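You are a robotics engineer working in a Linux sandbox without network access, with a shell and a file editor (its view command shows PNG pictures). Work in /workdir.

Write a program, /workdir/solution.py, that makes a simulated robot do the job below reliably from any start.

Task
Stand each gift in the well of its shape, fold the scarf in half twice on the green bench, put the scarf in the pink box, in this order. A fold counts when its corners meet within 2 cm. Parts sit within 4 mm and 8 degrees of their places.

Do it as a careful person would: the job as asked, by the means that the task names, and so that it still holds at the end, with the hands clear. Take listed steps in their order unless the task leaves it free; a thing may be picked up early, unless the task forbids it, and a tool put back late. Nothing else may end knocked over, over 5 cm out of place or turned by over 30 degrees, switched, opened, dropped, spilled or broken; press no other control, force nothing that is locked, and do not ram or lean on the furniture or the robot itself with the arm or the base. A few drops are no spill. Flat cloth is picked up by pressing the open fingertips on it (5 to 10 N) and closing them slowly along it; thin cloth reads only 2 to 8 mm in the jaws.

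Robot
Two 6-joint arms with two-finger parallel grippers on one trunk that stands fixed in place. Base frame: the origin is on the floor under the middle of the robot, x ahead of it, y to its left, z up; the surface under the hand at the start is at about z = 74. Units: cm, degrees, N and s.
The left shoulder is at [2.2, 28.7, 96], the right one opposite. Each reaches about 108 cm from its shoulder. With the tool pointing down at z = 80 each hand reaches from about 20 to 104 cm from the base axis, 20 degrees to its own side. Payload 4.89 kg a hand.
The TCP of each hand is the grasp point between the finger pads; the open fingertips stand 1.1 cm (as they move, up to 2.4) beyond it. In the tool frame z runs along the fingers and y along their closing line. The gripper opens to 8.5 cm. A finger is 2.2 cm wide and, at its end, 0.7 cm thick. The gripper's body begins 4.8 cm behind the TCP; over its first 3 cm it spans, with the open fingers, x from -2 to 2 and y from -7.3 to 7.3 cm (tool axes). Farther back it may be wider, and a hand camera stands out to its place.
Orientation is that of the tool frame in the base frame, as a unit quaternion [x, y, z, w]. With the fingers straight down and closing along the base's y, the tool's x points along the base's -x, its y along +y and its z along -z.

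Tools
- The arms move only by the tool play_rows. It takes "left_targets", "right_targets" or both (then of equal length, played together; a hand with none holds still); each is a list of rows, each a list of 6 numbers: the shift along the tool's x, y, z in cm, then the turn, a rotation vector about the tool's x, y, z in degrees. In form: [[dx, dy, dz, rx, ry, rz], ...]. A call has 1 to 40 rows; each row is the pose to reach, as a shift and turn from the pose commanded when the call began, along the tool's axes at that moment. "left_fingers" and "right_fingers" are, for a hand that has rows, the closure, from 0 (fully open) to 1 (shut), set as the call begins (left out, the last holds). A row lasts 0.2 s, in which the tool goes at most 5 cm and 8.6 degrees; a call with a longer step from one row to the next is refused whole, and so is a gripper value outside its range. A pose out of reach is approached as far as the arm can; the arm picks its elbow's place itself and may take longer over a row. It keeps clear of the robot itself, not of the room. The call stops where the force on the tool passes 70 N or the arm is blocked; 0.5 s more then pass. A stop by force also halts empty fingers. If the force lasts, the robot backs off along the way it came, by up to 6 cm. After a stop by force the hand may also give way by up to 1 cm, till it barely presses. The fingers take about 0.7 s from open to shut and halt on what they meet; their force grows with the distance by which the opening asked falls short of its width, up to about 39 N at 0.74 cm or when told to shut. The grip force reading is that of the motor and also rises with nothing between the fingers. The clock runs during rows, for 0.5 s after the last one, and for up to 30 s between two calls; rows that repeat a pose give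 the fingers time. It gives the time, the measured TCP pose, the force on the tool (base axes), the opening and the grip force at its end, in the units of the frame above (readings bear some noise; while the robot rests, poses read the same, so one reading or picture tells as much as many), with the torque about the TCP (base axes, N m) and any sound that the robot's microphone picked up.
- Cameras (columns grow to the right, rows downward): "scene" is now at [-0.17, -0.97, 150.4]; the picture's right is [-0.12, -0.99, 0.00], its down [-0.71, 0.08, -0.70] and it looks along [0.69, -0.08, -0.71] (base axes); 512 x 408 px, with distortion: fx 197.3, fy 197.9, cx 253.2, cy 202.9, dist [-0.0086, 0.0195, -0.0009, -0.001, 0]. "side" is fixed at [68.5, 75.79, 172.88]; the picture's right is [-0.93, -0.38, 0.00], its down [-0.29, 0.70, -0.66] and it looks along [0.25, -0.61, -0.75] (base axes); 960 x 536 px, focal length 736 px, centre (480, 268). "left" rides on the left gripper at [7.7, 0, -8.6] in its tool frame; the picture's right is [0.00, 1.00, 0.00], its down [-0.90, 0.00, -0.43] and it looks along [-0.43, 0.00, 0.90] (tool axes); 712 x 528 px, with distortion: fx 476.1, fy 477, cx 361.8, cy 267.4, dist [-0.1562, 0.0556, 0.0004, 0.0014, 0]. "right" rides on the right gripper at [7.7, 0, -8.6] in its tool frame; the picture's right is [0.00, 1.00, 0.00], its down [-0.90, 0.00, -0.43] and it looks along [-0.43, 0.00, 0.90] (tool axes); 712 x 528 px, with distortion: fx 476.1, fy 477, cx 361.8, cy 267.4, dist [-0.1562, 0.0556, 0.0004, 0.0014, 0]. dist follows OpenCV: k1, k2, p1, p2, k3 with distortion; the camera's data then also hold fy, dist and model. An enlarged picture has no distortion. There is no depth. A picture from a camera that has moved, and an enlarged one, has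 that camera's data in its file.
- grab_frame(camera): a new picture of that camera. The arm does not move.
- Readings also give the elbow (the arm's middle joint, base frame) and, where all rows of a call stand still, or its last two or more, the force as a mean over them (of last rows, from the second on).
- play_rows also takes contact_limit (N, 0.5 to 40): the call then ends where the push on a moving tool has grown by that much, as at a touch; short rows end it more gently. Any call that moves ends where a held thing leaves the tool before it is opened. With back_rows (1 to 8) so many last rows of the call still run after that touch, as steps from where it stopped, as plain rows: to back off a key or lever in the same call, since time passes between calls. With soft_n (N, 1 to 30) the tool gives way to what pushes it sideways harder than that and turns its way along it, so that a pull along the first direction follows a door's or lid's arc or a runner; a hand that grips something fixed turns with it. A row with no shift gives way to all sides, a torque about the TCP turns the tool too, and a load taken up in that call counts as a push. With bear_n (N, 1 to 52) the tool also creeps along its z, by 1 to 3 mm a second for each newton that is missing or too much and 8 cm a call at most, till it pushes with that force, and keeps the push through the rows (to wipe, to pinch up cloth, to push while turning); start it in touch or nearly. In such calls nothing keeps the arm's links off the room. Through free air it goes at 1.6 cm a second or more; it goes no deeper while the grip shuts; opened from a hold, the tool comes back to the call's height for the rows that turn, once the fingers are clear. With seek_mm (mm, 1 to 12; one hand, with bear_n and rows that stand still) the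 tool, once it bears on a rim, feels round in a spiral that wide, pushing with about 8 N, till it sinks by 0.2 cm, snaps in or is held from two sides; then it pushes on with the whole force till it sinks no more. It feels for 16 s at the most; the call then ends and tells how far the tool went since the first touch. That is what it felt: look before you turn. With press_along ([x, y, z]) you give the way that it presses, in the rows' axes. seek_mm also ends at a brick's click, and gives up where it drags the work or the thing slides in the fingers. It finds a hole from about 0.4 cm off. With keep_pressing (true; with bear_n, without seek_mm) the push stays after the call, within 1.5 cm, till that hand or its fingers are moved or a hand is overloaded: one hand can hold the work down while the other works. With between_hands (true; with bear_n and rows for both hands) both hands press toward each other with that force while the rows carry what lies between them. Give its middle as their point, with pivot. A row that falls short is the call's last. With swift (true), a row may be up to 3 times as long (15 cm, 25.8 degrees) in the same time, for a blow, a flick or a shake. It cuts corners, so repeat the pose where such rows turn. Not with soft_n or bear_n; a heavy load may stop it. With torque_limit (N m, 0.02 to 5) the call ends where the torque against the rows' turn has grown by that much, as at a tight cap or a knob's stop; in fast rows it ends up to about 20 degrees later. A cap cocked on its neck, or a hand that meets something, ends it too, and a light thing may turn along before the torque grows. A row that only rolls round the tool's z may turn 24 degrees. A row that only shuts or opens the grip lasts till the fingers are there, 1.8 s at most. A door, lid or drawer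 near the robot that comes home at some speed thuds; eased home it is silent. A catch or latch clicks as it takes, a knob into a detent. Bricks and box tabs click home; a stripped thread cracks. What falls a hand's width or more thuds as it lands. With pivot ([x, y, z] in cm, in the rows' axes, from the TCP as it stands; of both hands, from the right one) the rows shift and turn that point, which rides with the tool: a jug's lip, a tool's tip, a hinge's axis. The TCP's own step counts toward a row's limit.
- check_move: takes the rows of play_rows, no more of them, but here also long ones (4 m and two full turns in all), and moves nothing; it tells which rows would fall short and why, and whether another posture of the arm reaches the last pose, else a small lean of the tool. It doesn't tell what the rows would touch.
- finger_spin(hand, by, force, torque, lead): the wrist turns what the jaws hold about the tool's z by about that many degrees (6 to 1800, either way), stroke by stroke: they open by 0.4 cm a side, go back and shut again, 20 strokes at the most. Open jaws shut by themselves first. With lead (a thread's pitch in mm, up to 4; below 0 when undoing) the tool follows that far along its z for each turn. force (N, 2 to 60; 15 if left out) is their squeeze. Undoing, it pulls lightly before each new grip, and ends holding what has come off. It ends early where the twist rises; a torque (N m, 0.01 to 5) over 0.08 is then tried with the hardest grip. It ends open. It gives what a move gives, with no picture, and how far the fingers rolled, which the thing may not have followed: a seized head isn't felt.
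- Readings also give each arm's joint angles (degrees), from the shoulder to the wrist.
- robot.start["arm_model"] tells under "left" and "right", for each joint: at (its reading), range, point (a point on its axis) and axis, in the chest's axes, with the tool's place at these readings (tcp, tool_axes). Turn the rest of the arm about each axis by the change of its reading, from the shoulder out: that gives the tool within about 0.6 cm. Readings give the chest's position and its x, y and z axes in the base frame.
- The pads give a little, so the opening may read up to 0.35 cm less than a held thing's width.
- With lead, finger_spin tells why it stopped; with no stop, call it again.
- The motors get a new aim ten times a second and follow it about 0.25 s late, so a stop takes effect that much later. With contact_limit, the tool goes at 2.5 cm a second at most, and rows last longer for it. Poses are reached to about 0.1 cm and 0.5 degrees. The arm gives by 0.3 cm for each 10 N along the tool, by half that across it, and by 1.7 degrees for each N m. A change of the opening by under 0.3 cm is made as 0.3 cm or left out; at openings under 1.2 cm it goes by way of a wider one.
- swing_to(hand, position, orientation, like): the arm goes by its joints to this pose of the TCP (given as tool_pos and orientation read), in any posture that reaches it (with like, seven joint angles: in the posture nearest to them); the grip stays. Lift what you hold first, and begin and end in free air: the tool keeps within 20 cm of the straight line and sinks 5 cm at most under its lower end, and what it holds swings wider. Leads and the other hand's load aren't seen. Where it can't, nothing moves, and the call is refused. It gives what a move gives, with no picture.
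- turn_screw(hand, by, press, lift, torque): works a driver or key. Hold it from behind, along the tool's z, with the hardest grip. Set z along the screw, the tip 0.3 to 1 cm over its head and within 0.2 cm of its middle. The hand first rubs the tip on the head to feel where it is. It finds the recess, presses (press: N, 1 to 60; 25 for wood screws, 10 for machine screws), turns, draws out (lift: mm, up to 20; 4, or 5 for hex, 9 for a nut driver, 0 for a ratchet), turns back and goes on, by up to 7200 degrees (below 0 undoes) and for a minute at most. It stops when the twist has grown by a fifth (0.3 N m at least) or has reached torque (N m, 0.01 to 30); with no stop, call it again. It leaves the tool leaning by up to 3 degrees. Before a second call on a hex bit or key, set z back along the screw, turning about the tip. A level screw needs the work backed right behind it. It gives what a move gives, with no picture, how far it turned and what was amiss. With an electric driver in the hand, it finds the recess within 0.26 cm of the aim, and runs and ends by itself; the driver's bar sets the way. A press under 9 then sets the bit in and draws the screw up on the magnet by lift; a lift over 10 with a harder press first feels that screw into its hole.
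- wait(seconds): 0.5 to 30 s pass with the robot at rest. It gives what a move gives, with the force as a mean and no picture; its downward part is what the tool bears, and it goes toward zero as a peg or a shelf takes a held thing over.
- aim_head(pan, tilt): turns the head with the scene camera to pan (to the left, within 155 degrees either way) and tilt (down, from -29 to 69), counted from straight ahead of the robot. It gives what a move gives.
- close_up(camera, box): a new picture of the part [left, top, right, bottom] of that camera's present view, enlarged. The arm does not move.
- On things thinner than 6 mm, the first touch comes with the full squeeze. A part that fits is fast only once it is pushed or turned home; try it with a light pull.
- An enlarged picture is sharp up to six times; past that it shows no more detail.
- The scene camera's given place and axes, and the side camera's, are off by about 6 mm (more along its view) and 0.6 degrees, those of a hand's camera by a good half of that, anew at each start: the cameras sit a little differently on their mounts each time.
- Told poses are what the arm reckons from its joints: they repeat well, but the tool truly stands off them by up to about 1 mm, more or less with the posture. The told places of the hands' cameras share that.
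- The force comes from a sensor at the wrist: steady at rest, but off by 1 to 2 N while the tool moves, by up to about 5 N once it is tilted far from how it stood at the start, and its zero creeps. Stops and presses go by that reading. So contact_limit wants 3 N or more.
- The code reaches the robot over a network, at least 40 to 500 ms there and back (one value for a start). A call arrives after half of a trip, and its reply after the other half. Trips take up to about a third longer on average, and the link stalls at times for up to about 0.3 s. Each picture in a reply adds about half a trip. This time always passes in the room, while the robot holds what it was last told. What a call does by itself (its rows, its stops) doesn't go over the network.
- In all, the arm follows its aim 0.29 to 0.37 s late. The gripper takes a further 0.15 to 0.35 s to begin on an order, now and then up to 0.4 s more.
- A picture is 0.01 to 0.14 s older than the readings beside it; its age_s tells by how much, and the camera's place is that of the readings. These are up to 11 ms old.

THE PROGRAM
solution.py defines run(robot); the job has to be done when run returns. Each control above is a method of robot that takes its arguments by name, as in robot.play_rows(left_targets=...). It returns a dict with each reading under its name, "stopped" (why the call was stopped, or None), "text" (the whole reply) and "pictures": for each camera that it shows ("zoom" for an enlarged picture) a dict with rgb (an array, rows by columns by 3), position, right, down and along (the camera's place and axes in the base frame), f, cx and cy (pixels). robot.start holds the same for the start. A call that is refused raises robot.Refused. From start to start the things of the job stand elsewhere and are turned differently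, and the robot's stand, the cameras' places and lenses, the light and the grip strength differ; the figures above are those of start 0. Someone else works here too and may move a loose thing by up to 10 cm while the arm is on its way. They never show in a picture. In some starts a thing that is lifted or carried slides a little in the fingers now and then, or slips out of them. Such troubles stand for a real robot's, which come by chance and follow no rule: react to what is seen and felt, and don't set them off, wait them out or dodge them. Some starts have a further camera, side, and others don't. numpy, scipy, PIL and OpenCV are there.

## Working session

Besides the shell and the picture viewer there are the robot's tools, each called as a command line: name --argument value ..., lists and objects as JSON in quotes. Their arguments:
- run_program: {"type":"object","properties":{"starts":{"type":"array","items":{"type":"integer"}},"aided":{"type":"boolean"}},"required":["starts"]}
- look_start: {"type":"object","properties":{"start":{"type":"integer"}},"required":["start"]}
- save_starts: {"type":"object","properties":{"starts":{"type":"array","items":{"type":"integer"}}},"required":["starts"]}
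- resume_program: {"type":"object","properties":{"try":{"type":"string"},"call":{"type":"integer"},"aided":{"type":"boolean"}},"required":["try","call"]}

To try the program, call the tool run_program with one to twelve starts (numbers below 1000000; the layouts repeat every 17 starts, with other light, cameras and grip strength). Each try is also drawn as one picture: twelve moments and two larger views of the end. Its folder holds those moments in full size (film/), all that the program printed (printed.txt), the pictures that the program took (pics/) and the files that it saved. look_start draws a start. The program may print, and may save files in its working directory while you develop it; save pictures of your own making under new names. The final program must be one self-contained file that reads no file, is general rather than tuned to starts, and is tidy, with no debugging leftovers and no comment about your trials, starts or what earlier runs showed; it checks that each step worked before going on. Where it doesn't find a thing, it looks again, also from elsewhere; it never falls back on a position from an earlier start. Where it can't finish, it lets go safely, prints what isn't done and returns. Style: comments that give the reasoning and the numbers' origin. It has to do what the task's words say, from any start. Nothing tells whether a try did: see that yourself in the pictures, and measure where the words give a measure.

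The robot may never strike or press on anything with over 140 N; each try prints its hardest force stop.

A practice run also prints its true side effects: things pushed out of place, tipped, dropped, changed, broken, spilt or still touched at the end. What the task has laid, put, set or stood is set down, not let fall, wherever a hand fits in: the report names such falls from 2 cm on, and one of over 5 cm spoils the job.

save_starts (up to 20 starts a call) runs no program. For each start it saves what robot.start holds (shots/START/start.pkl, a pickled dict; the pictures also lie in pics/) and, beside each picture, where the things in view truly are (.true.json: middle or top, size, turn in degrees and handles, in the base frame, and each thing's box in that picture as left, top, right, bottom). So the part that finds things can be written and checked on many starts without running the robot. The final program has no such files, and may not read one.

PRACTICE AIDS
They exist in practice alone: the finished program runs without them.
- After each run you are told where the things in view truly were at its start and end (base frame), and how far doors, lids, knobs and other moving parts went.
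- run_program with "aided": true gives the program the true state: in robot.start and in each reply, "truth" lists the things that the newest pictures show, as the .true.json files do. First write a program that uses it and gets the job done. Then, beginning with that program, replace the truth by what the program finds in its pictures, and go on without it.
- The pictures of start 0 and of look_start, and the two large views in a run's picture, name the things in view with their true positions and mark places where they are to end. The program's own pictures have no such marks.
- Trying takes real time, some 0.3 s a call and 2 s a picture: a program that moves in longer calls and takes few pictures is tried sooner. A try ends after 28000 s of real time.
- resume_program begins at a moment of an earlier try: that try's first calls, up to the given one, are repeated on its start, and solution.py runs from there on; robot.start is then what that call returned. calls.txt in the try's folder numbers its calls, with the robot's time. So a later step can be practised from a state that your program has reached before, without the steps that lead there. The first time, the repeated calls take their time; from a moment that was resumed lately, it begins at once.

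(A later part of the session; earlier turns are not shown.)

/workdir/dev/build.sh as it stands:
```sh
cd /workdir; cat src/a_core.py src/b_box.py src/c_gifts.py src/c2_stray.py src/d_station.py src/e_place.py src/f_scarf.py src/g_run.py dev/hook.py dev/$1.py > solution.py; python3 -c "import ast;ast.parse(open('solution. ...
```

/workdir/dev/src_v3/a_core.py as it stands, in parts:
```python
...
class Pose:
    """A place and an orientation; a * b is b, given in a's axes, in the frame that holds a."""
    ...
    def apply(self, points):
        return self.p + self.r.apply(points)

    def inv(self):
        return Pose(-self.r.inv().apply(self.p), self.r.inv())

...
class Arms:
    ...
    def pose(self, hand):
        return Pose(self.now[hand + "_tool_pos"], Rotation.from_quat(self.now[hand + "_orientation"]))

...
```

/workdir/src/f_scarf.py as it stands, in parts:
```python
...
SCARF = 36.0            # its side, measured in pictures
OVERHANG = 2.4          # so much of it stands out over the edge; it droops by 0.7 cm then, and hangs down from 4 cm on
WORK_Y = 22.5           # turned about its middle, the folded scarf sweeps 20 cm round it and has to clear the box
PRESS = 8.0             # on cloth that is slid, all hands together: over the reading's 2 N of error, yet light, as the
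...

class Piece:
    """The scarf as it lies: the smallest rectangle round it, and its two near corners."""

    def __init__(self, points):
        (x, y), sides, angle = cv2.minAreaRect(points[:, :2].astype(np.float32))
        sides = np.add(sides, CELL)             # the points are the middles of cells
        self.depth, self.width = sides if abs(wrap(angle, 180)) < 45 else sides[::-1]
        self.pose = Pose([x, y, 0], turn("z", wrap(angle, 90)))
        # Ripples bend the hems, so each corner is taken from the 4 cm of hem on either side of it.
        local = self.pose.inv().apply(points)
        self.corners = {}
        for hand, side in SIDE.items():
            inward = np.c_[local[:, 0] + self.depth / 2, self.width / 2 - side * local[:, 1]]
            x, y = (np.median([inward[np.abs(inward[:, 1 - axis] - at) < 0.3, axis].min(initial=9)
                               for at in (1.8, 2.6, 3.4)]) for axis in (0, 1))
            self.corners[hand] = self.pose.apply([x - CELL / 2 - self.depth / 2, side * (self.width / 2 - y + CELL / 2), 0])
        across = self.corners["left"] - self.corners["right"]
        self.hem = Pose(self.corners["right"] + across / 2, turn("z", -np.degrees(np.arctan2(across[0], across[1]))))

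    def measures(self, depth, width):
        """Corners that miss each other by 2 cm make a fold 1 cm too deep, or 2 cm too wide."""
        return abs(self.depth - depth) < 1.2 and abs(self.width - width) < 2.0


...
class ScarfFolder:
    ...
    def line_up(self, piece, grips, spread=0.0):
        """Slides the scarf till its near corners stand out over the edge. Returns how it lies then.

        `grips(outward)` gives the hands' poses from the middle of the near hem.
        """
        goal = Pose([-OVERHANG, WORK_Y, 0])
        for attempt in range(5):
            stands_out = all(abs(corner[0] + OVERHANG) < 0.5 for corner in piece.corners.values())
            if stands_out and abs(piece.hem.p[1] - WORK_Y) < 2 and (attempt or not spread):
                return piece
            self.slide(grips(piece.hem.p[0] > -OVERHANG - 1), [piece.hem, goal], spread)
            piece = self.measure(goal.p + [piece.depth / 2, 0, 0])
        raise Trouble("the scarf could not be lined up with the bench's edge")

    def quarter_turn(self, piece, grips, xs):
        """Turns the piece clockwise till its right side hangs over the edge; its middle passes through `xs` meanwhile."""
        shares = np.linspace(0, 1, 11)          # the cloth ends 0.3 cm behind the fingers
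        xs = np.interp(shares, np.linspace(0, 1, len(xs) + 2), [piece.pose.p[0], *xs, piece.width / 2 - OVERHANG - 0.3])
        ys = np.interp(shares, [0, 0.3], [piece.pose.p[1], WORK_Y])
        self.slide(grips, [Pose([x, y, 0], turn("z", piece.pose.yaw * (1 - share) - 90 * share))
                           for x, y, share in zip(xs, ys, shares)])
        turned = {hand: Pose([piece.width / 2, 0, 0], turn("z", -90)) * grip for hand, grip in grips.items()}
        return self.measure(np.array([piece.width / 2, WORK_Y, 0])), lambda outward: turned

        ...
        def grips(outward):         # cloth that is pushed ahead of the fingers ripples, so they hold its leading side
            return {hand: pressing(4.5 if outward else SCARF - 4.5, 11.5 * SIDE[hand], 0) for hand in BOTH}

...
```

```bash
cd /workdir && cat runs/085_start2042/log.txt | cut -c1-220 | tail -42
```

```text
     under [[-2.4, 40.5, -0.5], [-2.5, 4.8, -0.4], [33.4, 4.5, 0.0], [33.4, 40.5, 0.0]] d [35.7, 50.8, 35.8, 35.9, 50.6, 36.0] top 0.4
     lifted [[-2.5, 40.5, 0.6], [-2.6, 4.8, 0.6], [33.4, 4.5, 0.0], [33.4, 40.5, 0.0]] d [35.7, 50.8, 35.9, 36.0, 50.7, 36.0] top 0.6
  hem [(0.17, [-1.0, 0.8, -1.7], array([ 0.  ,  0.01, -0.03])), (0.17, [1.8, -0.5, 0.7], array([ 0.08, -0.06, -0.02]))]
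     gripped [[-2.4, 40.4, 1.2], [-2.3, 4.8, 1.2], [33.4, 4.6, 0.0], [33.4, 40.6, 0.0]] d [35.6, 50.6, 35.8, 35.7, 50.6, 36.0] top 1.2
  far corner [20.46  4.68  0.1 ] [19.74  4.68  0.1 ] 0.0 4.499999999999989
     top [[4.0, 40.5, 14.9], [4.0, 4.9, 15.0], [19.7, 4.5, 0.0], [19.8, 40.4, 0.0]] d [35.6, 42.0, 21.7, 21.7, 41.7, 35.9] top 15.0
     over [[17.6, 40.3, 4.6], [17.6, 4.8, 4.6], [19.7, 4.5, 0.0], [19.8, 40.4, 0.0]] d [35.5, 36.2, 5.1, 5.1, 36.0, 35.9] top 4.6
  piece [10.8  22.52] 0.0 17.85 36.3 near [ 2.03 40.53] [1.88 4.53] views 1
     true [[19.5, 40.4, 0.1], [19.5, 4.6, 0.1], [19.7, 4.5, 0.0], [19.8, 40.5, 0.0]] d [35.8, 35.9, 0.3, 0.2, 35.9, 36.0] top 0.7
FOLD 1 68
  slid None [([0.8, 2.2, 4.6], array([ 0.06, -0.  , -0.03])), ([0.1, -1.2, 5.7], array([ 0.  , -0.  , -0.02]))]
   MOVED pill box [66.0, -25.0, 75.2] [60.4, -23.4, 75.2] 0 call 76 pic 17
     pressed [[33.3, 13.7, 0.6], [-2.5, 13.9, 0.0], [-2.5, 13.5, -0.2], [33.5, 13.4, 0.0]] d [35.8, 35.8, 0.7, 0.4, 36.0, 36.0] top 0.9
  piece [15.52 22.53] 0.0 36.3 18.0 near [-2.62 31.38] [-2.62 13.53] views 3
     true [[33.3, 13.7, 0.1], [-2.4, 13.9, -0.2], [-2.5, 13.5, -0.5], [33.4, 13.5, 0.0]] d [35.7, 35.8, 0.2, 0.5, 35.8, 35.9] top 0.8
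     under [[33.3, 13.7, 0.1], [-2.4, 13.9, -0.3], [-2.5, 13.5, -0.5], [33.4, 13.5, 0.0]] d [35.7, 35.8, 0.2, 0.5, 35.8, 35.9] top 0.8
     lifted [[33.3, 13.7, 0.1], [-2.4, 13.9, 0.3], [-2.5, 13.5, 0.3], [33.4, 13.5, 0.0]] d [35.7, 35.8, 0.2, 0.4, 35.8, 35.9] top 1.0
  hem [(0.17, [-1.3, 0.3, -1.9], array([ 0.02, -0.01,  0.05])), (0.17, [1.8, -0.1, 0.4], array([ 0.02, -0.  ,  0.03]))]
     gripped [[33.3, 13.8, 0.1], [-2.2, 14.0, 1.0], [-2.2, 13.6, 1.0], [33.4, 13.5, 0.0]] d [35.5, 35.5, 0.3, 0.4, 35.6, 35.6] top 1.4
  far corner [20.46 13.53  0.1 ] [19.35 13.53  0.1 ] -2.317062385871327 12.784000000000043
     top [[19.3, 13.2, 0.1], [4.2, 14.0, 14.3], [4.2, 13.6, 14.4], [19.3, 12.8, 0.0]] d [20.7, 20.8, 0.4, 0.4, 20.8, 20.9] top 14.6
     over [[19.5, 13.2, 0.1], [17.1, 13.3, 3.9], [17.1, 12.9, 4.1], [19.4, 12.8, 0.0]] d [4.5, 4.7, 0.4, 0.4, 4.6, 4.7] top 4.3
  piece [11.06 22.06] -3.6 17.83 18.64 near [ 3.51 31.35] [ 1.65 13.37] views 1
     true [[19.5, 13.2, 0.1], [19.0, 13.1, 0.1], [19.1, 12.7, 0.2], [19.3, 12.8, 0.0]] d [0.5, 0.6, 0.5, 0.4, 0.4, 0.3] top 3.3
FOLD 2 112
  slid None [([2.8, -1.7, 8.5], array([ 0.16, -0.17, -0.08]))]
     pressed [[-1.4, 13.2, 0.0], [-1.6, 13.7, 0.2], [-1.9, 13.5, 0.4], [-1.8, 13.3, -0.2]] d [0.6, 0.7, 0.5, 0.4, 0.6, 0.6] top 3.3
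  piece [ 6.98 22.46] 1.4 18.92 18.11 near [-2.67 31.19] [-2.12 13.31] views 1
     true [[-1.6, 13.3, 0.0], [-1.8, 13.7, 0.0], [-2.1, 13.6, 0.0], [-1.9, 13.3, -0.3]] d [0.4, 0.6, 0.4, 0.3, 0.5, 0.5] top 3.3
TURNED 212.6 124
  sight [ 84.42 -38.49  74.  ] 0 0.85
  refit [-0.01 -0.01  0.  ] 0.0 0.98
     under [[-1.6, 13.3, 0.0], [-1.8, 13.7, 0.0], [-2.1, 13.6, 0.0], [-1.9, 13.3, -0.3]] d [0.4, 0.6, 0.4, 0.3, 0.5, 0.5] top 3.3
     lifted [[-1.6, 13.3, 0.3], [-1.7, 13.7, 0.4], [-2.1, 13.6, 0.5], [-2.0, 13.3, 0.3]] d [0.4, 0.6, 0.4, 0.4, 0.5, 0.4] top 3.3
  hem [(0.2, [3.7, -0.8, 5.0], array([ 0.07, -0.  ,  0.2 ]))]
     gripped [[-1.3, 13.3, 1.3], [-1.4, 13.8, 1.5], [-1.4, 13.9, 2.4], [-2.0, 13.6, 0.7]] d [0.5, 1.3, 1.0, 0.9, 1.0, 1.8] top 3.3
     hang [[7.2, 19.3, 26.7], [6.8, 19.2, 26.0], [6.8, 19.6, 27.0], [5.5, 18.4, 26.8]] d [0.8, 0.6, 1.9, 1.1, 1.7, 1.8] top 27.0
     laid [[34.7, -18.2, 4.0], [33.6, -18.1, 3.5], [34.0, -18.0, 4.9], [34.4, -19.5, 3.9]] d [1.2, 1.2, 1.3, 1.5, 1.7, 1.8] top 4.9
  piece [ 25.95 -12.2 ] 0.0 17.85 18.15 near [17.93 -3.43] [ 17.03 -21.27] views 1
     true [[34.8, -20.2, 1.2], [33.6, -19.4, 1.6], [33.9, -20.3, 2.7], [34.7, -20.9, 1.0]] d [1.5, 1.8, 0.7, 1.5, 2.0, 2.0] top 3.7
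  in box [9.4  9.23 0.4 ]
DONE 157
```

```bash
cd /workdir && cat > dev/lu.py <<'E'
import glob,re,sys,numpy as np
np.set_printoptions(precision=1,suppress=True,linewidth=200,sign=' ')
for r in sorted(sum([glob.glob(f'/workdir/runs/{a}_*') for a in sys.argv[1:]],[])):
    try: T=open(r+'/log.txt').read()
    except: continue
    out=[]
    for m in re.finditer(r'piece \[(.*?)\] (\S+) (\S+) (\S+) near \[ *(\S+) .*?\] \[ *(\S+) .*\n(?:\s+true (\[\[.*\]\]) d)?',T):
        d,w,l,rr=map(float,m.groups()[2:6])
        if d<30 or l>0.5 or rr>0.5: continue
        cx=float(m[1].split()[0])
        s=f"{'F1' if w>30 else 'F2'} d{d:.1f} {l:.1f} {rr:.1f} far->{cx+d/2-36:.1f}"
        if m[7]:
            c=np.array(eval(m[7])); n=c[c[:,0]<10]; s+=f" z{n[:,2].min():.1f}"
        out.append(s)
    print(r[-13:],' | '.join(out))
E
python3 dev/lu.py 064 081 083 085 | cut -c1-230
```

```text
064_start2040 F1 d36.3 -2.5 -2.3 far->-2.2 z-0.8 | F2 d36.1 -2.5 -2.3 far->-2.4 z-0.4
064_start2042 F1 d35.9 -2.2 -2.2 far->-2.5 z-0.8 | F2 d36.3 -2.8 -2.6 far->-2.5 z-0.6
064_start2044 F1 d36.0 -2.3 -2.3 far->-2.5 z-0.7 | F2 d36.5 -3.0 -2.6 far->-2.4 z-0.5 | F2 d36.1 -2.3 -2.2 far->-2.2 z-0.4
064_start2046 F1 d36.1 -2.4 -2.5 far->-2.5 z-0.5 | F2 d36.0 -2.7 -2.5 far->-2.6 z-0.6
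064_start2047 F1 d35.8 -2.2 -2.0 far->-2.5 z-0.7 | F2 d36.5 -2.5 -2.1 far->-1.9 z-0.1
064_start2048 F1 d36.0 -2.3 -2.2 far->-2.3 z-0.5 | F2 d36.2 -2.6 -2.3 far->-2.4 z-0.4
064_start2050 F1 d35.9 -2.2 -2.2 far->-2.3 z-0.5 | F2 d36.2 -2.5 -2.3 far->-2.2 z-0.3
064_start2051 
064_start2053 F1 d36.0 -2.3 -2.2 far->-2.3 z-0.6 | F2 d36.3 -2.6 -2.2 far->-2.3 z-0.3
064_start2054 F1 d36.0 -2.3 -2.2 far->-2.3 z-0.4 | F2 d36.5 -2.5 -2.3 far->-2.1 z-0.3
064_start2056 F1 d35.9 -2.2 -2.3 far->-2.5 z-0.6 | F2 d36.2 -2.8 -2.6 far->-2.6 z0.4
081_start1735 F1 d36.5 -2.6 -2.2 far->-2.2 z-0.9 | F2 d36.4 -2.5 -2.3 far->-2.1 z-0.4
081_start1773 F1 d35.9 -2.5 -2.3 far->-2.5 z-0.9 | F2 d36.4 -2.5 -2.3 far->-2.2 z-0.2
081_start2042 F1 d35.9 -2.3 -2.2 far->-2.5 z-0.7 | F2 d36.2 -2.5 -2.3 far->-2.3 z-0.4
081_start2044 F1 d35.9 -2.3 -2.3 far->-2.5 z-0.6 | F2 d36.3 -2.6 -2.5 far->-2.4 z-0.3
081_start2047 F1 d35.7 -2.3 -2.2 far->-2.6 z-0.7 | F2 d36.2 -2.4 -2.2 far->-2.1 z-0.1
081_start3009 F1 d36.0 -2.5 -2.3 far->-2.5 z-0.6 | F2 d36.5 -2.5 -2.3 far->-2.0 z-0.4
081_start3010 F1 d36.0 -2.5 -2.3 far->-2.4 z-0.8 | F2 d36.0 -2.5 -2.3 far->-2.5 z-0.5
081_start3012 F1 d36.1 -2.3 -2.2 far->-2.3 z-0.7 | F2 d36.6 -2.8 -2.6 far->-2.1 z-0.3
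081_start3015 F1 d35.4 -1.4 -0.2 far->-2.6 z-0.3 | F1 d33.6 -1.9 -1.4 far->-4.9 z-1.3 | F1 d33.0 -2.2 -1.4 far->-5.6 z-1.1 | F1 d32.3 -2.3 -1.7 far->-6.5 z-1.7 | F1 d31.9 -2.1 -1.6 far->-7.1 z-2.1
081_start3018 F1 d35.7 -2.3 -1.0 far->-2.6 z-0.6 | F1 d34.0 -2.2 -1.4 far->-4.3 z-1.1 | F1 d33.6 -2.2 -1.7 far->-5.0 z-1.8 | F1 d33.2 -2.4 -1.4 far->-5.5 z-1.9 | F1 d32.9 -2.3 -1.8 far->-6.1 z-2.3
081_start3019 F1 d35.7 -2.2 -1.1 far->-2.5 z-0.6 | F1 d34.5 -2.4 -1.2 far->-4.1 z-1.8 | F1 d33.6 -2.2 -1.9 far->-4.9 z-2.3 | F1 d33.5 -2.6 -1.7 far->-5.2 z-2.3 | F1 d33.3 -2.5 -1.7 far->-5.5 z-2.5
081_start3020 F1 d35.9 -2.5 -2.5 far->-2.6 z-0.8 | F2 d36.1 -2.6 -2.5 far->-2.6 z-0.5
083_start1735 F1 d36.2 -2.6 -2.3 far->-2.3 z-0.8 | F2 d36.0 -2.3 -2.4 far->-2.5 z-0.4
083_start1773 F1 d36.3 -2.5 -2.5 far->-2.3 z-0.7 | F2 d36.2 0.0 0.4 far->0.4 z0.0 | F2 d36.3 -2.3 -2.5 far->-2.2 z-0.3
083_start2042 F1 d36.1 -2.3 -2.2 far->-2.2 z-0.7 | F2 d36.5 -0.1 0.4 far->0.5 z0.0 | F2 d36.5 -2.4 -2.2 far->-2.1 z-0.6
083_start2044 F1 d35.9 -2.3 -2.3 far->-2.6 z-0.7 | F2 d36.1 0.1 0.4 far->0.2 z-0.0 | F2 d36.2 -2.3 -2.4 far->-2.3 z-0.1
083_start2047 F1 d35.9 -2.3 -2.2 far->-2.5 z-0.7 | F2 d36.2 -2.3 -2.3 far->-2.2 z-0.3
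083_start3009 F1 d36.1 -2.5 -2.3 far->-2.3 z-0.7 | F2 d36.4 -0.1 0.2 far->0.3 z0.0 | F2 d36.6 -2.3 -2.3 far->-1.8 z-0.2
083_start3010 F1 d36.3 -2.5 -2.3 far->-2.2 z-1.2 | F2 d36.8 -2.2 -0.8 far->-0.9 z0.0 | F2 d36.7 -2.5 -2.5 far->-1.9 z-0.1
083_start3012 F1 d36.0 -2.5 -2.3 far->-2.5 z-0.6 | F2 d36.5 -2.6 -2.3 far->-2.3 z-0.3
083_start3020 F1 d36.0 -2.5 -2.5 far->-2.5 z-0.9 | F2 d36.2 0.1 0.2 far->0.3 z0.0 | F2 d36.3 -2.5 -2.3 far->-2.2 z-0.3
083_start4016 F1 d35.9 -2.3 -2.2 far->-2.5 z-1.1 | F2 d36.1 -0.1 0.1 far->0.0 z-0.0 | F2 d36.0 -2.3 -2.2 far->-2.3 z-0.3
083_start4017 F1 d35.9 -2.5 -2.5 far->-2.6 z-0.6 | F2 d36.1 -0.1 0.4 far->0.1 z0.1 | F2 d36.0 -2.3 -2.3 far->-2.4 z-0.0
083_start4020 F1 d35.9 -2.3 -2.2 far->-2.5 z-0.7 | F2 d36.3 0.0 0.4 far->0.3 z-0.0 | F2 d36.3 -2.3 -2.2 far->-2.2 z-0.3
085_start1735 F1 d36.0 -2.5 -2.3 far->-2.5 z-0.7 | F2 d36.5 -2.7 -2.3 far->-2.1 z-0.5
085_start1773 F1 d36.0 -2.5 -2.3 far->-2.5 z-0.9 | F2 d36.0 -2.7 -2.5 far->-2.7 z-0.6
085_start2042 F1 d35.9 -2.3 -2.2 far->-2.5 z-1.0 | F2 d36.3 -2.6 -2.6 far->-2.3 z-0.5
085_start2044 F1 d35.7 -2.3 -2.2 far->-2.8 z-0.9 | F2 d36.8 -2.3 -2.5 far->-1.7 z-0.4
085_start2047 F1 d35.5 -2.3 -2.2 far->-2.8 z-0.8 | F2 d36.2 -2.8 -2.4 far->-2.5 z-0.3
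085_start3009 F1 d36.0 -2.5 -2.0 far->-2.5 z-0.8 | F2 d36.5 -2.6 -2.5 far->-2.1 z-0.5
085_start3010 F1 d36.1 -2.5 -2.3 far->-2.3 z-0.8 | F2 d36.3 -2.5 -2.5 far->-2.3 z-0.4
085_start3012 F1 d36.0 -2.3 -1.9 far->-2.3 z-0.9 | F1 d35.0 -2.3 -1.9 far->-3.5 z-1.6 | F1 d34.7 -2.3 -1.7 far->-3.8 z-2.3 | F1 d34.7 -2.4 -0.9 far->-4.3 z-2.9 | F1 d33.9 -1.9 -1.3 far->-5.2 z-3.2
085_start3020 F1 d36.0 -2.5 -2.5 far->-2.5 z-0.9 | F2 d36.0 -2.7 -2.5 far->-2.6 z-0.4
085_start4016 F1 d35.9 -2.2 -2.3 far->-2.5 z-0.7 | F2 d36.3 -3.0 -2.8 far->-2.6 z-0.6 | F2 d36.1 -2.2 -2.3 far->-2.2 z-0.3
085_start4017 F1 d36.0 -2.3 -2.3 far->-2.5 z-0.6 | F2 d36.4 -2.6 -2.5 far->-2.3 z-0.4
085_start4020 F1 d36.1 -2.3 -2.0 far->-2.3 z-1.0 | F2 d36.2 -2.6 -2.5 far->-2.4 z-0.4
```

```bash
cd /workdir && cp -r src dev/src_v4 && python3 - <<'E'
p='src/f_scarf.py'; s=open(p).read()
def rep(a,b):
    global s
    assert s.count(a)==1,(a,s.count(a)); s=s.replace(a,b)
rep('''OVERHANG = 2.4          # so much of it stands out over the edge; it droops by 0.7 cm then, and hangs down from 4 cm on
''','''# So much of it stands out over the edge, by the length that lies across the edge. One layer droops by 0.7 cm then, and
# hangs down from 4 cm on. Four layers are stiffer, and need more in the jaws to keep together.
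OVERHANG = {SCARF: 2.4, SCARF / 2: 2.8}
''')
rep('''class Piece:
''','''def full_length(side):
    """What a side that measures so much is meant to be: the whole scarf's or half of that."""
    return SCARF if side > 0.75 * SCARF else SCARF / 2


class Piece:
''')
rep('''        local = self.pose.inv().apply(points)
        self.corners = {}
''','''        local = self.pose.inv().apply(points)
        lacking = full_length(self.depth) - self.depth
        self.corners = {}
''')
rep('''                               for at in (1.8, 2.6, 3.4)]) for axis in (0, 1))
''','''                               for at in (1.8, 2.6, 3.4)]) for axis in (0, 1))
            if lacking > 0.8 and self.pose.p[0] - self.depth / 2 < -1:
                x = -lacking        # that hangs down over the edge, and will stand out when it is lifted level
''')
rep('''        goal = Pose([-OVERHANG, WORK_Y, 0])
        for attempt in range(5):
            stands_out = all(abs(corner[0] + OVERHANG) < 0.5 for corner in piece.corners.values())
''','''        goal = Pose([-OVERHANG[full_length(piece.depth)], WORK_Y, 0])
        for attempt in range(5):
            # A corner that droops looks up to 0.6 cm shorter than it is.
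            stands_out = all(abs(corner[0] - goal.p[0]) < 0.65 for corner in piece.corners.values())
''')
rep('''grips(piece.hem.p[0] > -OVERHANG - 1)''','''grips(piece.hem.p[0] > goal.p[0] - 0.65)''')
rep('''        shares = np.linspace(0, 1, 11)          # the cloth ends 0.3 cm behind the fingers
        xs = np.interp(shares, np.linspace(0, 1, len(xs) + 2), [piece.pose.p[0], *xs, piece.width / 2 - OVERHANG - 0.3])
''','''        last = piece.width / 2 - OVERHANG[full_length(piece.width)] - 0.3       # the cloth ends 0.3 cm behind the fingers
        shares = np.linspace(0, 1, 11)
        xs = np.interp(shares, np.linspace(0, 1, len(xs) + 2), [piece.pose.p[0], *xs, last])
''')
open(p,'w').write(s)
E
grep -n OVERHANG src/*.py dev/hook.py; awk 'length>124' src/f_scarf.py | grep -v note; grep -n "BOX_SIZE =\|COMPARTMENT =" src/*.py; sh dev/build.sh g24
```

```text
src/f_scarf.py:12:OVERHANG = {SCARF: 2.4, SCARF / 2: 2.8}
src/f_scarf.py:194:        goal = Pose([-OVERHANG[full_length(piece.depth)], WORK_Y, 0])
src/f_scarf.py:206:        last = piece.width / 2 - OVERHANG[full_length(piece.width)] - 0.3       # the cloth ends 0.3 cm behind the fingers
src/b_box.py:7:BOX_SIZE = (24.5, 36.7)
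src/b_box.py:11:COMPARTMENT = np.array([0.0, 6.0, BOX_FLOOR])                       # middle of the rest, 24 cm square
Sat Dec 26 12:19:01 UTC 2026
```

run_program --starts '[3012,2042,2046,2053,4020,2056,2044,1773,3010,4016,2047,3009]' --aided true

```text
start 3012: the program ran to its end; ended at 117 s after 82 calls; force stops 0; side effects: none; picture: runs/086_start3012/film.png
truly, at the start (base frame, cm): ring box middle [68.6, -27.8, 75.5], turned -161.0 degrees; scent bottle middle [68.8, -18.6, 76.2], turned 99.0 degrees; pill box middle [66.8, -12.3, 75.2], turned 74.0 degrees; lipstick case middle [89.1, -63.2, 77.2], turned -77.0 degrees; scarf ring middle [81.7, -55.8, 75.2], turned 116.0 degrees; brooch box middle [76.6, -67.1, 75.4], turned 72.0 degrees; locket box middle [67.1, -51.1, 75.3], turned -157.0 degrees; scarf middle [91.5, 10.9, 74.1], its own corners [[71.7, 26.4, 74.0], [75.4, -8.6, 74.0], [111.3, -4.8, 74.0], [107.5, 30.4, 74.0]], 100% lying open; green bench top [97.8, -27.5, 74.0], turned -90.0 degrees; pink box top [89.0, -27.5, 74.4], turned -90.0 degrees
truly, at the end (base frame, cm): ring box middle [68.6, -27.8, 75.5], turned -161.0 degrees; scent bottle middle [68.8, -18.6, 76.2], turned 99.0 degrees; pill box middle [66.8, -12.3, 75.2], turned 74.0 degrees; lipstick case middle [89.1, -63.2, 77.2], turned -77.0 degrees; scarf ring middle [81.7, -55.8, 75.2], turned 116.0 degrees; brooch box middle [76.6, -67.1, 75.4], turned 72.0 degrees; locket box middle [67.1, -51.1, 75.3], turned -157.0 degrees; scarf middle [79.1, 7.2, 74.1], its own corners [[63.4, 25.3, 74.0], [63.1, -8.7, 76.2], [94.1, -10.9, 74.0], [96.2, 23.5, 74.0]], 90% lying open; green bench top [97.8, -27.5, 74.0], turned -90.0 degrees;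 pink box top [89.0, -27.5, 74.4], turned -90.0 degrees; folded teal t-shirt middle [84.3, 52.4, 77.1], turned -89.0 degrees; folded teal t-shirt middle [84.2, 52.7, 75.0], turned -89.0 degrees; folded teal t-shirt middle [83.6, 53.0, 79.2], turned -91.0 degrees; pink box middle [89.0, -33.5, 75.5], turned -90.0 degrees; sealed silk carton middle [122.5, -36.0, 79.5], turned -92.0 degrees

start 2042: the program ran to its end; ended at 267 s after 157 calls; force stops 0; side effects: none; picture: runs/086_start2042/film.png
truly, at the start (base frame, cm): ring box middle [65.0, -48.8, 75.5], turned -170.0 degrees; scent bottle middle [80.0, -67.4, 76.2], turned -59.0 degrees; pill box middle [66.0, -25.0, 75.2], turned -168.0 degrees; lipstick case middle [61.2, -33.4, 77.2], turned 146.0 degrees; scarf ring middle [66.1, -18.8, 75.2], turned -141.0 degrees; brooch box middle [64.8, -70.1, 75.4], turned -99.0 degrees; locket box middle [67.5, -59.5, 75.3], turned 179.0 degrees; scarf middle [82.0, 6.3, 74.1], its own corners [[61.7, 21.1, 74.0], [66.6, -13.7, 74.0], [102.3, -8.7, 74.0], [97.3, 26.4, 74.0]], 100% lying open; green bench top [92.7, -32.5, 74.0], turned -90.0 degrees; pink box top [84.0, -32.5, 74.4], turned -90.0 degrees
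truly, at the end (base frame, cm): ring box middle [65.0, -48.8, 75.5], turned -170.0 degrees; scent bottle middle [80.0, -67.4, 76.2], turned -59.0 degrees; pill box middle [65.3, -32.8, 75.2], turned -167.0 degrees; lipstick case middle [61.2, -33.4, 77.2], turned 146.0 degrees; scarf ring middle [66.1, -18.8, 75.2], turned -141.0 degrees; brooch box middle [64.8, -70.1, 75.4], turned -99.0 degrees; locket box middle [67.5, -59.5, 75.3], turned 179.0 degrees; scarf middle [83.9, -32.8, 74.9], its own corners [[92.2, -41.3, 74.5], [91.9, -41.2, 74.5], [91.7, -41.8, 74.9], [92.2, -41.7, 74.4]], 25% lying open; green bench top [92.7, -32.5, 74.0], turned -90.0 degrees; pink box top [84.0, -32.5, 74.4], turned -90.0 degrees; pink box middle [84.0, -38.5, 75.5], turned -90.0 degrees; folded teal t-shirt middle [78.6, 48.0, 79.2], turned -91.0 degrees; folded teal t-shirt middle [79.3, 47.4, 77.1], turned -89.0 degrees; folded teal t-shirt middle [79.2, 47.7, 75.0], turned -89.0 degrees

start 2046: the program ran to its end; ended at 130 s after 78 calls; force stops 0; side effects: gs pill box on the floor; picture: runs/086_start2046/film.png
truly, at the start (base frame, cm): ring box middle [65.3, -10.7, 75.5], turned 174.0 degrees; scent bottle middle [70.2, -31.9, 76.2], turned -101.0 degrees; pill box middle [67.3, 0.8, 75.2], turned -22.0 degrees; lipstick case middle [85.9, -52.0, 77.2], turned -56.0 degrees; scarf ring middle [71.1, -17.8, 75.2], turned -174.0 degrees; brooch box middle [69.2, -24.6, 75.4], turned -159.0 degrees; locket box middle [71.6, -12.8, 75.3], turned 158.0 degrees; scarf middle [90.9, 19.1, 74.1], its own corners [[72.3, 36.0, 74.0], [73.5, 0.8, 74.0], [109.5, 2.0, 74.0], [108.2, 37.4, 74.0]], 100% lying open; green bench top [97.8,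 -17.5, 74.0], turned -90.0 degrees; pink box top [89.0, -17.5, 74.4], turned -90.0 degrees; pink box middle [89.0, -23.5, 75.5], turned -90.0 degrees
truly, at the end (base frame, cm): ring box middle [65.3, -10.7, 75.5], turned 174.0 degrees; scent bottle middle [70.2, -31.9, 76.2], turned -101.0 degrees; pill box middle [104.3, 4.0, 1.6], turned 63.0 degrees; lipstick case middle [85.9, -52.0, 77.2], turned -56.0 degrees; scarf ring middle [71.1, -17.8, 75.2], turned -174.0 degrees; brooch box middle [69.2, -24.6, 75.4], turned -159.0 degrees; locket box middle [71.6, -12.8, 75.3], turned 158.0 degrees; scarf middle [74.1, 15.0, 73.9], its own corners [[61.1, 30.0, 66.6], [62.1, -2.7, 75.3], [92.6, -0.5, 74.0], [88.8, 34.9, 74.0]], 84% lying open; green bench top [97.8, -17.5, 74.0], turned -90.0 degrees; pink box top [90.3, -13.0, 74.4], turned -92.0 degrees; pink box middle [90.0, -19.0, 75.5], turned -92.0 degrees; folded teal t-shirt middle [84.3, 62.4, 77.1], turned -89.0 degrees; folded teal t-shirt middle [84.2, 62.7, 75.0], turned -89.0 degrees; folded teal t-shirt middle [83.6, 63.0, 79.2], turned -91.0 degrees; sealed silk carton middle [122.5, -26.0, 79.5], turned -92.0 degrees

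start 2053: the program ran to its end; ended at 185 s after 124 calls; force stops 0; side effects: none; picture: runs/086_start2053/film.png
truly, at the start (base frame, cm): ring box middle [67.2, -45.0, 75.5], turned -27.0 degrees; scent bottle middle [73.4, -59.9, 76.2], turned -32.0 degrees; pill box middle [65.5, -15.7, 75.2], turned 32.0 degrees; lipstick case middle [60.2, -32.7, 77.2], turned -7.0 degrees; scarf ring middle [62.7, -39.3, 75.2], turned -160.0 degrees; brooch box middle [62.3, -26.0, 75.4], turned 172.0 degrees; locket box middle [63.4, -52.0, 75.3], turned 47.0 degrees; scarf middle [86.5, 9.7, 74.1], its own corners [[67.0, 25.5, 74.0], [70.1, -9.5, 74.0], [106.0, -6.4, 74.0], [102.8, 29.0, 74.0]], 100% lying open; green bench top [92.8, -27.5, 74.0], turned -90.0 degrees; pink box top [84.0, -27.5, 74.4], turned -90.0 degrees
truly, at the end (base frame, cm): ring box middle [67.2, -45.0, 75.5], turned -27.0 degrees; scent bottle middle [73.4, -59.9, 76.2], turned -32.0 degrees; pill box middle [65.5, -15.7, 75.2], turned 32.0 degrees; lipstick case middle [60.2, -32.7, 77.2], turned -7.0 degrees; scarf ring middle [62.7, -39.3, 75.2], turned -160.0 degrees; brooch box middle [62.3, -26.0, 75.4], turned 172.0 degrees; locket box middle [63.4, -52.0, 75.3], turned 47.0 degrees; scarf middle [74.8, 7.1, 74.1], its own corners [[57.7, 24.5, 74.0], [59.5, -9.4, 76.0], [91.0, -9.7, 74.0], [91.0, 22.8, 74.0]], 88% lying open; green bench top [92.8, -27.5, 74.0], turned -90.0 degrees; pink box top [84.0, -27.5, 74.4], turned -90.0 degrees; folded teal t-shirt middle [78.6, 53.0, 79.2], turned -91.0 degrees; folded teal t-shirt middle [79.3, 52.4, 77.1], turned -89.0 degrees; folded teal t-shirt middle [79.2, 52.7, 75.0], turned -89.0 degrees

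start 4020: the program ran to its end; ended at 280 s after 157 calls; force stops 0; side effects: none; picture: runs/086_start4020/film.png
truly, at the start (base frame, cm): ring box middle [60.8, -26.5, 75.5], turned -117.0 degrees; scent bottle middle [66.5, -27.3, 76.2], turned -60.0 degrees; pill box middle [68.7, -19.9, 75.2], turned -176.0 degrees; lipstick case middle [66.9, -61.2, 77.2], turned 118.0 degrees; scarf ring middle [68.2, -46.7, 75.2], turned -15.0 degrees; brooch box middle [61.6, -49.8, 75.4], turned 92.0 degrees; locket box middle [63.2, -39.5, 75.3], turned -157.0 degrees; scarf middle [84.9, 6.7, 74.1], its own corners [[64.2, 20.9, 74.0], [70.1, -13.7, 74.0], [105.6, -7.8, 74.0], [99.7, 27.2, 74.0]], 100% lying open; green bench top [92.8, -32.5, 74.0], turned -90.0 degrees; pink box top [84.0, -32.5, 74.4], turned -90.0 degrees; pink box middle [84.0, -38.5, 75.5], turned -90.0 degrees
truly, at the end (base frame, cm): ring box middle [60.8, -26.5, 75.5], turned -117.0 degrees; scent bottle middle [66.5, -27.3, 76.2], turned -60.0 degrees; pill box middle [68.7, -19.9, 75.2], turned -176.0 degrees; lipstick case middle [66.9, -61.2, 77.2], turned 118.0 degrees; scarf ring middle [68.2, -46.7, 75.2], turned -15.0 degrees; brooch box middle [61.6, -49.8, 75.4], turned 92.0 degrees; locket box middle [63.2, -39.5, 75.3], turned -157.0 degrees; scarf middle [83.7, -32.8, 74.9], its own corners [[92.3, -41.1, 74.5], [91.8, -41.0, 74.5], [91.5, -41.5, 74.6], [91.6, -41.7, 74.4]], 24% lying open; green bench top [92.8, -32.5, 74.0], turned -90.0 degrees; pink box top [84.0, -32.5, 74.4], turned -90.0 degrees; pink box middle [84.0, -38.5, 75.5], turned -90.0 degrees; folded teal t-shirt middle [78.6, 48.0, 79.2], turned -91.0 degrees; folded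 teal t-shirt middle [79.3, 47.4, 77.1], turned -89.0 degrees; folded teal t-shirt middle [79.2, 47.7, 75.0], turned -89.0 degrees

start 2056: the program ran to its end; ended at 181 s after 121 calls; force stops 0; side effects: gs ring box on the floor; picture: runs/086_start2056/film.png
truly, at the start (base frame, cm): ring box middle [62.1, -14.5, 75.5], turned -10.0 degrees; scent bottle middle [70.0, -62.7, 76.2], turned 110.0 degrees; pill box middle [66.6, -26.4, 75.2], turned -30.0 degrees; lipstick case middle [64.1, -47.0, 77.2], turned 109.0 degrees; scarf ring middle [68.2, -34.1, 75.2], turned 100.0 degrees; brooch box middle [71.8, -70.5, 75.4], turned 14.0 degrees; locket box middle [63.4, -40.3, 75.3], turned 168.0 degrees; scarf middle [81.2, 4.4, 74.1], its own corners [[63.4, 22.1, 74.0], [62.8, -12.7, 74.2], [98.8, -13.7, 74.0], [99.4, 21.9, 74.0]], 100% lying open; green bench top [92.7, -32.5, 74.0], turned -90.0 degrees; pink box top [84.0, -32.5, 74.4], turned -90.0 degrees
truly, at the end (base frame, cm): ring box middle [58.5, -16.1, 1.5], turned -175.0 degrees; scent bottle middle [70.0, -62.7, 76.2], turned 110.0 degrees; pill box middle [66.6, -26.4, 75.2], turned -30.0 degrees; lipstick case middle [64.1, -47.0, 77.2], turned 109.0 degrees; scarf ring middle [68.2, -34.1, 75.2], turned 100.0 degrees; brooch box middle [71.8, -70.5, 75.4], turned 14.0 degrees; locket box middle [63.4, -40.3, 75.3], turned 168.0 degrees; scarf middle [74.6, 1.8, 74.1], its own corners [[58.1, 19.8, 74.0], [60.2, -13.4, 76.2], [90.1, -15.7, 74.0], [91.3, 18.2, 74.0]], 90% lying open; green bench top [92.7, -32.5, 74.0], turned -90.0 degrees; pink box top [84.0, -32.5, 74.4], turned -90.0 degrees; folded teal t-shirt middle [78.6, 48.0, 79.2], turned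 -91.0 degrees; folded teal t-shirt middle [79.3, 47.4, 77.1], turned -89.0 degrees; folded teal t-shirt middle [79.2, 47.7, 75.0], turned -89.0 degrees

start 2044: the program ran to its end; ended at 316 s after 162 calls; force stops 0; side effects: none; picture: runs/086_start2044/film.png
truly, at the start (base frame, cm): ring box middle [65.6, -23.2, 75.5], turned 67.0 degrees; scent bottle middle [67.1, -36.7, 76.2], turned 130.0 degrees; pill box middle [64.3, -13.7, 75.2], turned -26.0 degrees; lipstick case middle [60.9, -54.0, 77.2], turned 68.0 degrees; scarf ring middle [67.7, -56.6, 75.2], turned -68.0 degrees; brooch box middle [62.6, -47.4, 75.4], turned 69.0 degrees; locket box middle [66.2, -30.0, 75.3], turned -21.0 degrees; scarf middle [84.4, 13.3, 74.1], its own corners [[65.1, 29.4, 74.0], [67.8, -5.7, 74.0], [103.7, -3.0, 74.0], [101.0, 32.4, 74.0]], 100% lying open; green bench top [92.8, -22.5, 74.0], turned -90.0 degrees; pink box top [84.0, -22.5, 74.4], turned -90.0 degrees; pink box middle [84.0, -28.5, 75.5], turned -90.0 degrees
truly, at the end (base frame, cm): ring box middle [65.6, -23.2, 75.5], turned 67.0 degrees; scent bottle middle [67.1, -36.7, 76.2], turned 130.0 degrees; pill box middle [64.3, -13.7, 75.2], turned -26.0 degrees; lipstick case middle [60.9, -54.0, 77.2], turned 68.0 degrees; scarf ring middle [67.7, -56.6, 75.2], turned -68.0 degrees; brooch box middle [62.6, -47.4, 75.4], turned 69.0 degrees; locket box middle [66.2, -30.0, 75.3], turned -21.0 degrees; scarf middle [83.6, -22.9, 74.9], its own corners [[92.1, -31.0, 74.5], [91.3, -31.5, 74.9], [91.1, -31.9, 75.0], [91.5, -31.7, 74.4]], 25% lying open; green bench top [92.8, -22.5, 74.0], turned -90.0 degrees; pink box top [84.0, -22.5, 74.4], turned -90.0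 degrees; pink box middle [84.0, -28.5, 75.5], turned -90.0 degrees; folded teal t-shirt middle [78.6, 58.0, 79.2], turned -91.0 degrees; folded teal t-shirt middle [79.3, 57.4, 77.1], turned -89.0 degrees; folded teal t-shirt middle [79.2, 57.7, 75.0], turned -89.0 degrees

start 1773: the program ran to its end; ended at 307 s after 157 calls; force stops 0; side effects: none; picture: runs/086_start1773/film.png
truly, at the start (base frame, cm): ring box middle [66.8, -6.8, 75.5], turned -90.0 degrees; scent bottle middle [64.0, 1.1, 76.2], turned 151.0 degrees; pill box middle [63.1, -13.2, 75.2], turned -101.0 degrees; lipstick case middle [73.5, -41.6, 77.2], turned -36.0 degrees; scarf ring middle [59.8, -5.3, 75.2], turned 21.0 degrees; brooch box middle [63.8, -32.4, 75.4], turned 65.0 degrees; locket box middle [66.8, -24.5, 75.3], turned -112.0 degrees; scarf middle [77.8, 24.3, 74.1], its own corners [[57.8, 39.4, 74.0], [62.1, 4.5, 74.0], [97.8, 8.9, 74.0], [93.5, 44.1, 74.0]], 100% lying open; green bench top [92.7, -12.5, 74.0], turned -90.0 degrees; pink box top [84.0, -12.5, 74.4], turned -90.0 degrees; pink box middle [84.0, -18.5, 75.5], turned -90.0 degrees
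truly, at the end (base frame, cm): ring box middle [66.8, -6.8, 75.5], turned -90.0 degrees; scent bottle middle [64.0, 1.1, 76.2], turned 151.0 degrees; pill box middle [63.1, -13.2, 75.2], turned -101.0 degrees; lipstick case middle [73.5, -41.6, 77.2], turned -36.0 degrees; scarf ring middle [59.8, -5.3, 75.2], turned 21.0 degrees; brooch box middle [63.8, -32.4, 75.4], turned 65.0 degrees; locket box middle [66.8, -24.5, 75.3], turned -112.0 degrees; scarf middle [83.8, -12.6, 74.9], its own corners [[92.3, -20.8, 74.5], [91.4, -21.2, 74.5], [91.2, -21.6, 74.8], [91.6, -21.6, 74.4]], 25% lying open; green bench top [92.7, -12.5, 74.0], turned -90.0 degrees; pink box top [84.0, -12.5, 74.4], turned -90.0 degrees; pink box middle [84.0, -18.5, 75.5], turned -90.0 degrees; folded teal t-shirt middle [78.6, 67.9, 79.2], turned -91.0 degrees; folded teal t-shirt middle [79.4, 67.3, 77.1], turned -89.0 degrees

start 3010: the program ran to its end; ended at 280 s after 163 calls; force stops 0; side effects: none; picture: runs/086_start3010/film.png
truly, at the start (base frame, cm): ring box middle [62.0, -3.7, 75.5], turned 144.0 degrees; scent bottle middle [60.1, -14.9, 76.2], turned -123.0 degrees; pill box middle [65.7, -15.8, 75.2], turned 114.0 degrees; lipstick case middle [64.2, -24.0, 77.2], turned 21.0 degrees; scarf ring middle [66.7, -38.5, 75.2], turned -24.0 degrees; brooch box middle [78.7, -48.4, 75.4], turned -71.0 degrees; locket box middle [63.7, -32.2, 75.3], turned -20.0 degrees; scarf middle [78.0, 26.6, 74.1], its own corners [[57.7, 41.4, 74.0], [62.6, 6.6, 74.0], [98.3, 11.5, 74.0], [93.3, 46.6, 74.0]], 100% lying open; green bench top [92.7, -12.5, 74.0], turned -90.0 degrees; pink box top [84.0, -12.5, 74.4], turned -90.0 degrees; pink box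 middle [84.0, -18.5, 75.5], turned -90.0 degrees
truly, at the end (base frame, cm): ring box middle [62.0, -3.7, 75.5], turned 144.0 degrees; scent bottle middle [60.1, -14.9, 76.2], turned -123.0 degrees; pill box middle [65.7, -15.8, 75.2], turned 114.0 degrees; lipstick case middle [64.2, -24.0, 77.2], turned 21.0 degrees; scarf ring middle [66.7, -38.5, 75.2], turned -24.0 degrees; brooch box middle [78.7, -48.4, 75.4], turned -71.0 degrees; locket box middle [63.7, -32.2, 75.3], turned -20.0 degrees; scarf middle [83.8, -12.6, 74.9], its own corners [[92.2, -21.1, 74.5], [91.2, -21.3, 74.5], [91.1, -21.8, 75.5], [91.8, -21.9, 74.4]], 25% lying open; green bench top [92.7, -12.5, 74.0], turned -90.0 degrees; pink box top [84.0, -12.5, 74.4], turned -90.0 degrees; pink box middle [84.0, -18.5, 75.5], turned -90.0 degrees; folded teal t-shirt middle [78.6, 67.9, 79.2], turned -91.0 degrees; folded teal t-shirt middle [79.4, 67.3, 77.1], turned -89.0 degrees

start 4016: the program ran to its end; ended at 257 s after 159 calls; force stops 0; side effects: none; picture: runs/086_start4016/film.png
truly, at the start (base frame, cm): ring box middle [65.6, -23.2, 75.5], turned 67.0 degrees; scent bottle middle [67.1, -36.7, 76.2], turned 130.0 degrees; pill box middle [64.3, -13.8, 75.2], turned -26.0 degrees; lipstick case middle [60.9, -54.1, 77.2], turned 68.0 degrees; scarf ring middle [67.7, -56.6, 75.2], turned -68.0 degrees; brooch box middle [62.6, -47.5, 75.4], turned 69.0 degrees; locket box middle [66.1, -30.1, 75.3], turned -21.0 degrees; scarf middle [84.4, 13.3, 74.1], its own corners [[65.1, 29.3, 74.0], [67.8, -5.7, 74.0], [103.7, -3.0, 74.0], [101.0, 32.3, 74.0]], 100% lying open; green bench top [92.7, -22.5, 74.0], turned -90.0 degrees; pink box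 top [84.0, -22.5, 74.4], turned -90.0 degrees; pink box middle [84.0, -28.5, 75.5], turned -90.0 degrees; ink pad lid middle [35.0, -76.3, 79.4], turned to -0.0 degrees (shut 0.0, open 175.0); ink pad middle [35.0, -76.4, 78.6], turned 180.0 degrees
truly, at the end (base frame, cm): ring box middle [65.6, -23.2, 75.5], turned 67.0 degrees; scent bottle middle [67.1, -36.7, 76.2], turned 130.0 degrees; pill box middle [64.3, -13.8, 75.2], turned -26.0 degrees; lipstick case middle [60.9, -54.1, 77.2], turned 68.0 degrees; scarf ring middle [67.7, -56.6, 75.2], turned -68.0 degrees; brooch box middle [62.6, -47.5, 75.4], turned 69.0 degrees; locket box middle [66.1, -30.1, 75.3], turned -21.0 degrees; scarf middle [83.9, -22.9, 74.9], its own corners [[92.4, -31.5, 74.5], [91.5, -31.6, 74.5], [91.4, -32.1, 74.8], [91.9, -32.1, 74.4]], 25% lying open; green bench top [92.7, -22.5, 74.0], turned -90.0 degrees; pink box top [84.0, -22.5, 74.4], turned -90.0 degrees; pink box middle [84.0, -28.5, 75.5], turned -90.0 degrees; folded teal t-shirt middle [78.6, 57.9, 79.2], turned -91.0 degrees; folded teal t-shirt middle [79.4, 57.3, 77.1], turned -89.0 degrees; folded teal t-shirt middle [79.2, 57.7, 75.0], turned -89.0 degrees
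truly, parts that move: ink pad lid turns from 0 (shut) to 175 (open) degrees: -0 at the start, -0 to -0 on the way, -0 at the end

start 2047: the program ran to its end; ended at 292 s after 161 calls; force stops 0; side effects: none; picture: runs/086_start2047/film.png
truly, at the start (base frame, cm): ring box middle [60.8, -14.6, 75.5], turned -74.0 degrees; scent bottle middle [64.6, -46.4, 76.2], turned 46.0 degrees; pill box middle [64.0, -3.5, 75.2], turned 1.0 degrees; lipstick case middle [75.7, -52.6, 77.2], turned -64.0 degrees; scarf ring middle [66.5, -15.7, 75.2], turned 20.0 degrees; brooch box middle [81.5, -49.6, 75.4], turned -109.0 degrees; locket box middle [59.4, -30.5, 75.3], turned 130.0 degrees; scarf middle [85.1, 19.9, 74.1], its own corners [[66.5, 36.8, 74.0], [67.7, 1.6, 74.0], [103.7, 2.8, 74.0], [102.4, 38.3, 74.0]], 100% lying open; green bench top [92.8, -17.5, 74.0], turned -90.0 degrees; pink box top [84.0, -17.5, 74.4], turned -90.0 degrees
truly, at the end (base frame, cm): ring box middle [60.8, -14.6, 75.5], turned -74.0 degrees; scent bottle middle [64.6, -46.4, 76.2], turned 46.0 degrees; pill box middle [64.0, -3.5, 75.2], turned 1.0 degrees; lipstick case middle [75.7, -52.6, 77.2], turned -64.0 degrees; scarf ring middle [66.5, -15.7, 75.2], turned 20.0 degrees; brooch box middle [81.5, -49.6, 75.4], turned -109.0 degrees; locket box middle [59.4, -30.5, 75.3], turned 130.0 degrees; scarf middle [83.7, -17.8, 74.9], its own corners [[92.2, -25.9, 74.5], [91.2, -26.3, 74.5], [91.3, -26.6, 74.6], [91.4, -26.8, 74.4]], 25% lying open; green bench top [92.8, -17.5, 74.0], turned -90.0 degrees; pink box top [84.0, -17.5, 74.4], turned -90.0 degrees; pink box middle [84.0, -23.5, 75.5], turned -90.0 degrees; folded teal t-shirt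 middle [78.6, 63.0, 79.2], turned -91.0 degrees; folded teal t-shirt middle [79.3, 62.4, 77.1], turned -89.0 degrees; folded teal t-shirt middle [79.2, 62.7, 75.0], turned -89.0 degrees

start 3009: the program ran to its end; ended at 103 s after 74 calls; force stops 0; side effects: none; picture: runs/086_start3009/film.png
truly, at the start (base frame, cm): ring box middle [64.5, -3.8, 75.5], turned -91.0 degrees; scent bottle middle [64.9, -12.4, 76.2], turned -100.0 degrees; pill box middle [63.1, 3.1, 75.2], turned -67.0 degrees; lipstick case middle [59.0, -5.2, 77.2], turned -105.0 degrees; scarf ring middle [64.1, -19.3, 75.2], turned -83.0 degrees; brooch box middle [61.7, -44.4, 75.4], turned 164.0 degrees; locket box middle [78.8, -44.8, 75.3], turned -104.0 degrees; scarf middle [84.3, 24.1, 74.1], its own corners [[65.8, 41.1, 74.0], [66.8, 5.9, 74.0], [102.8, 6.8, 74.0], [101.8, 42.3, 74.0]], 100% lying open; green bench top [92.7, -12.5, 74.0], turned -90.0 degrees; pink box top [84.0, -12.5, 74.4], turned -90.0 degrees; pink box middle [84.0, -18.5, 75.5], turned -90.0 degrees
truly, at the end (base frame, cm): ring box middle [64.5, -3.8, 75.5], turned -91.0 degrees; scent bottle middle [64.9, -12.4, 76.2], turned -100.0 degrees; pill box middle [63.1, 3.1, 75.2], turned -67.0 degrees; lipstick case middle [59.0, -5.2, 77.2], turned -105.0 degrees; scarf ring middle [64.1, -19.3, 75.2], turned -83.0 degrees; brooch box middle [61.7, -44.4, 75.4], turned 164.0 degrees; locket box middle [78.8, -44.8, 75.3], turned -104.0 degrees; scarf middle [72.4, 22.1, 74.0], its own corners [[55.8, 40.0, 72.9], [55.5, 5.4, 72.6], [90.1, 4.0, 74.0], [90.3, 40.0, 74.0]], 99% lying open; green bench top [92.7, -12.5, 74.0], turned -90.0 degrees; pink box top [84.0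, -12.5, 74.4], turned -90.0 degrees; pink box middle [84.0, -18.5, 75.5], turned -90.0 degrees; folded teal t-shirt middle [79.4, 67.3, 77.1], turned -89.0 degrees; folded teal t-shirt middle [78.6, 67.9, 79.2], turned -91.0 degrees; folded teal t-shirt middle [79.2, 67.7, 75.0], turned -89.0 degrees; sealed silk carton middle [117.5, -21.0, 79.5], turned -92.0 degrees
```

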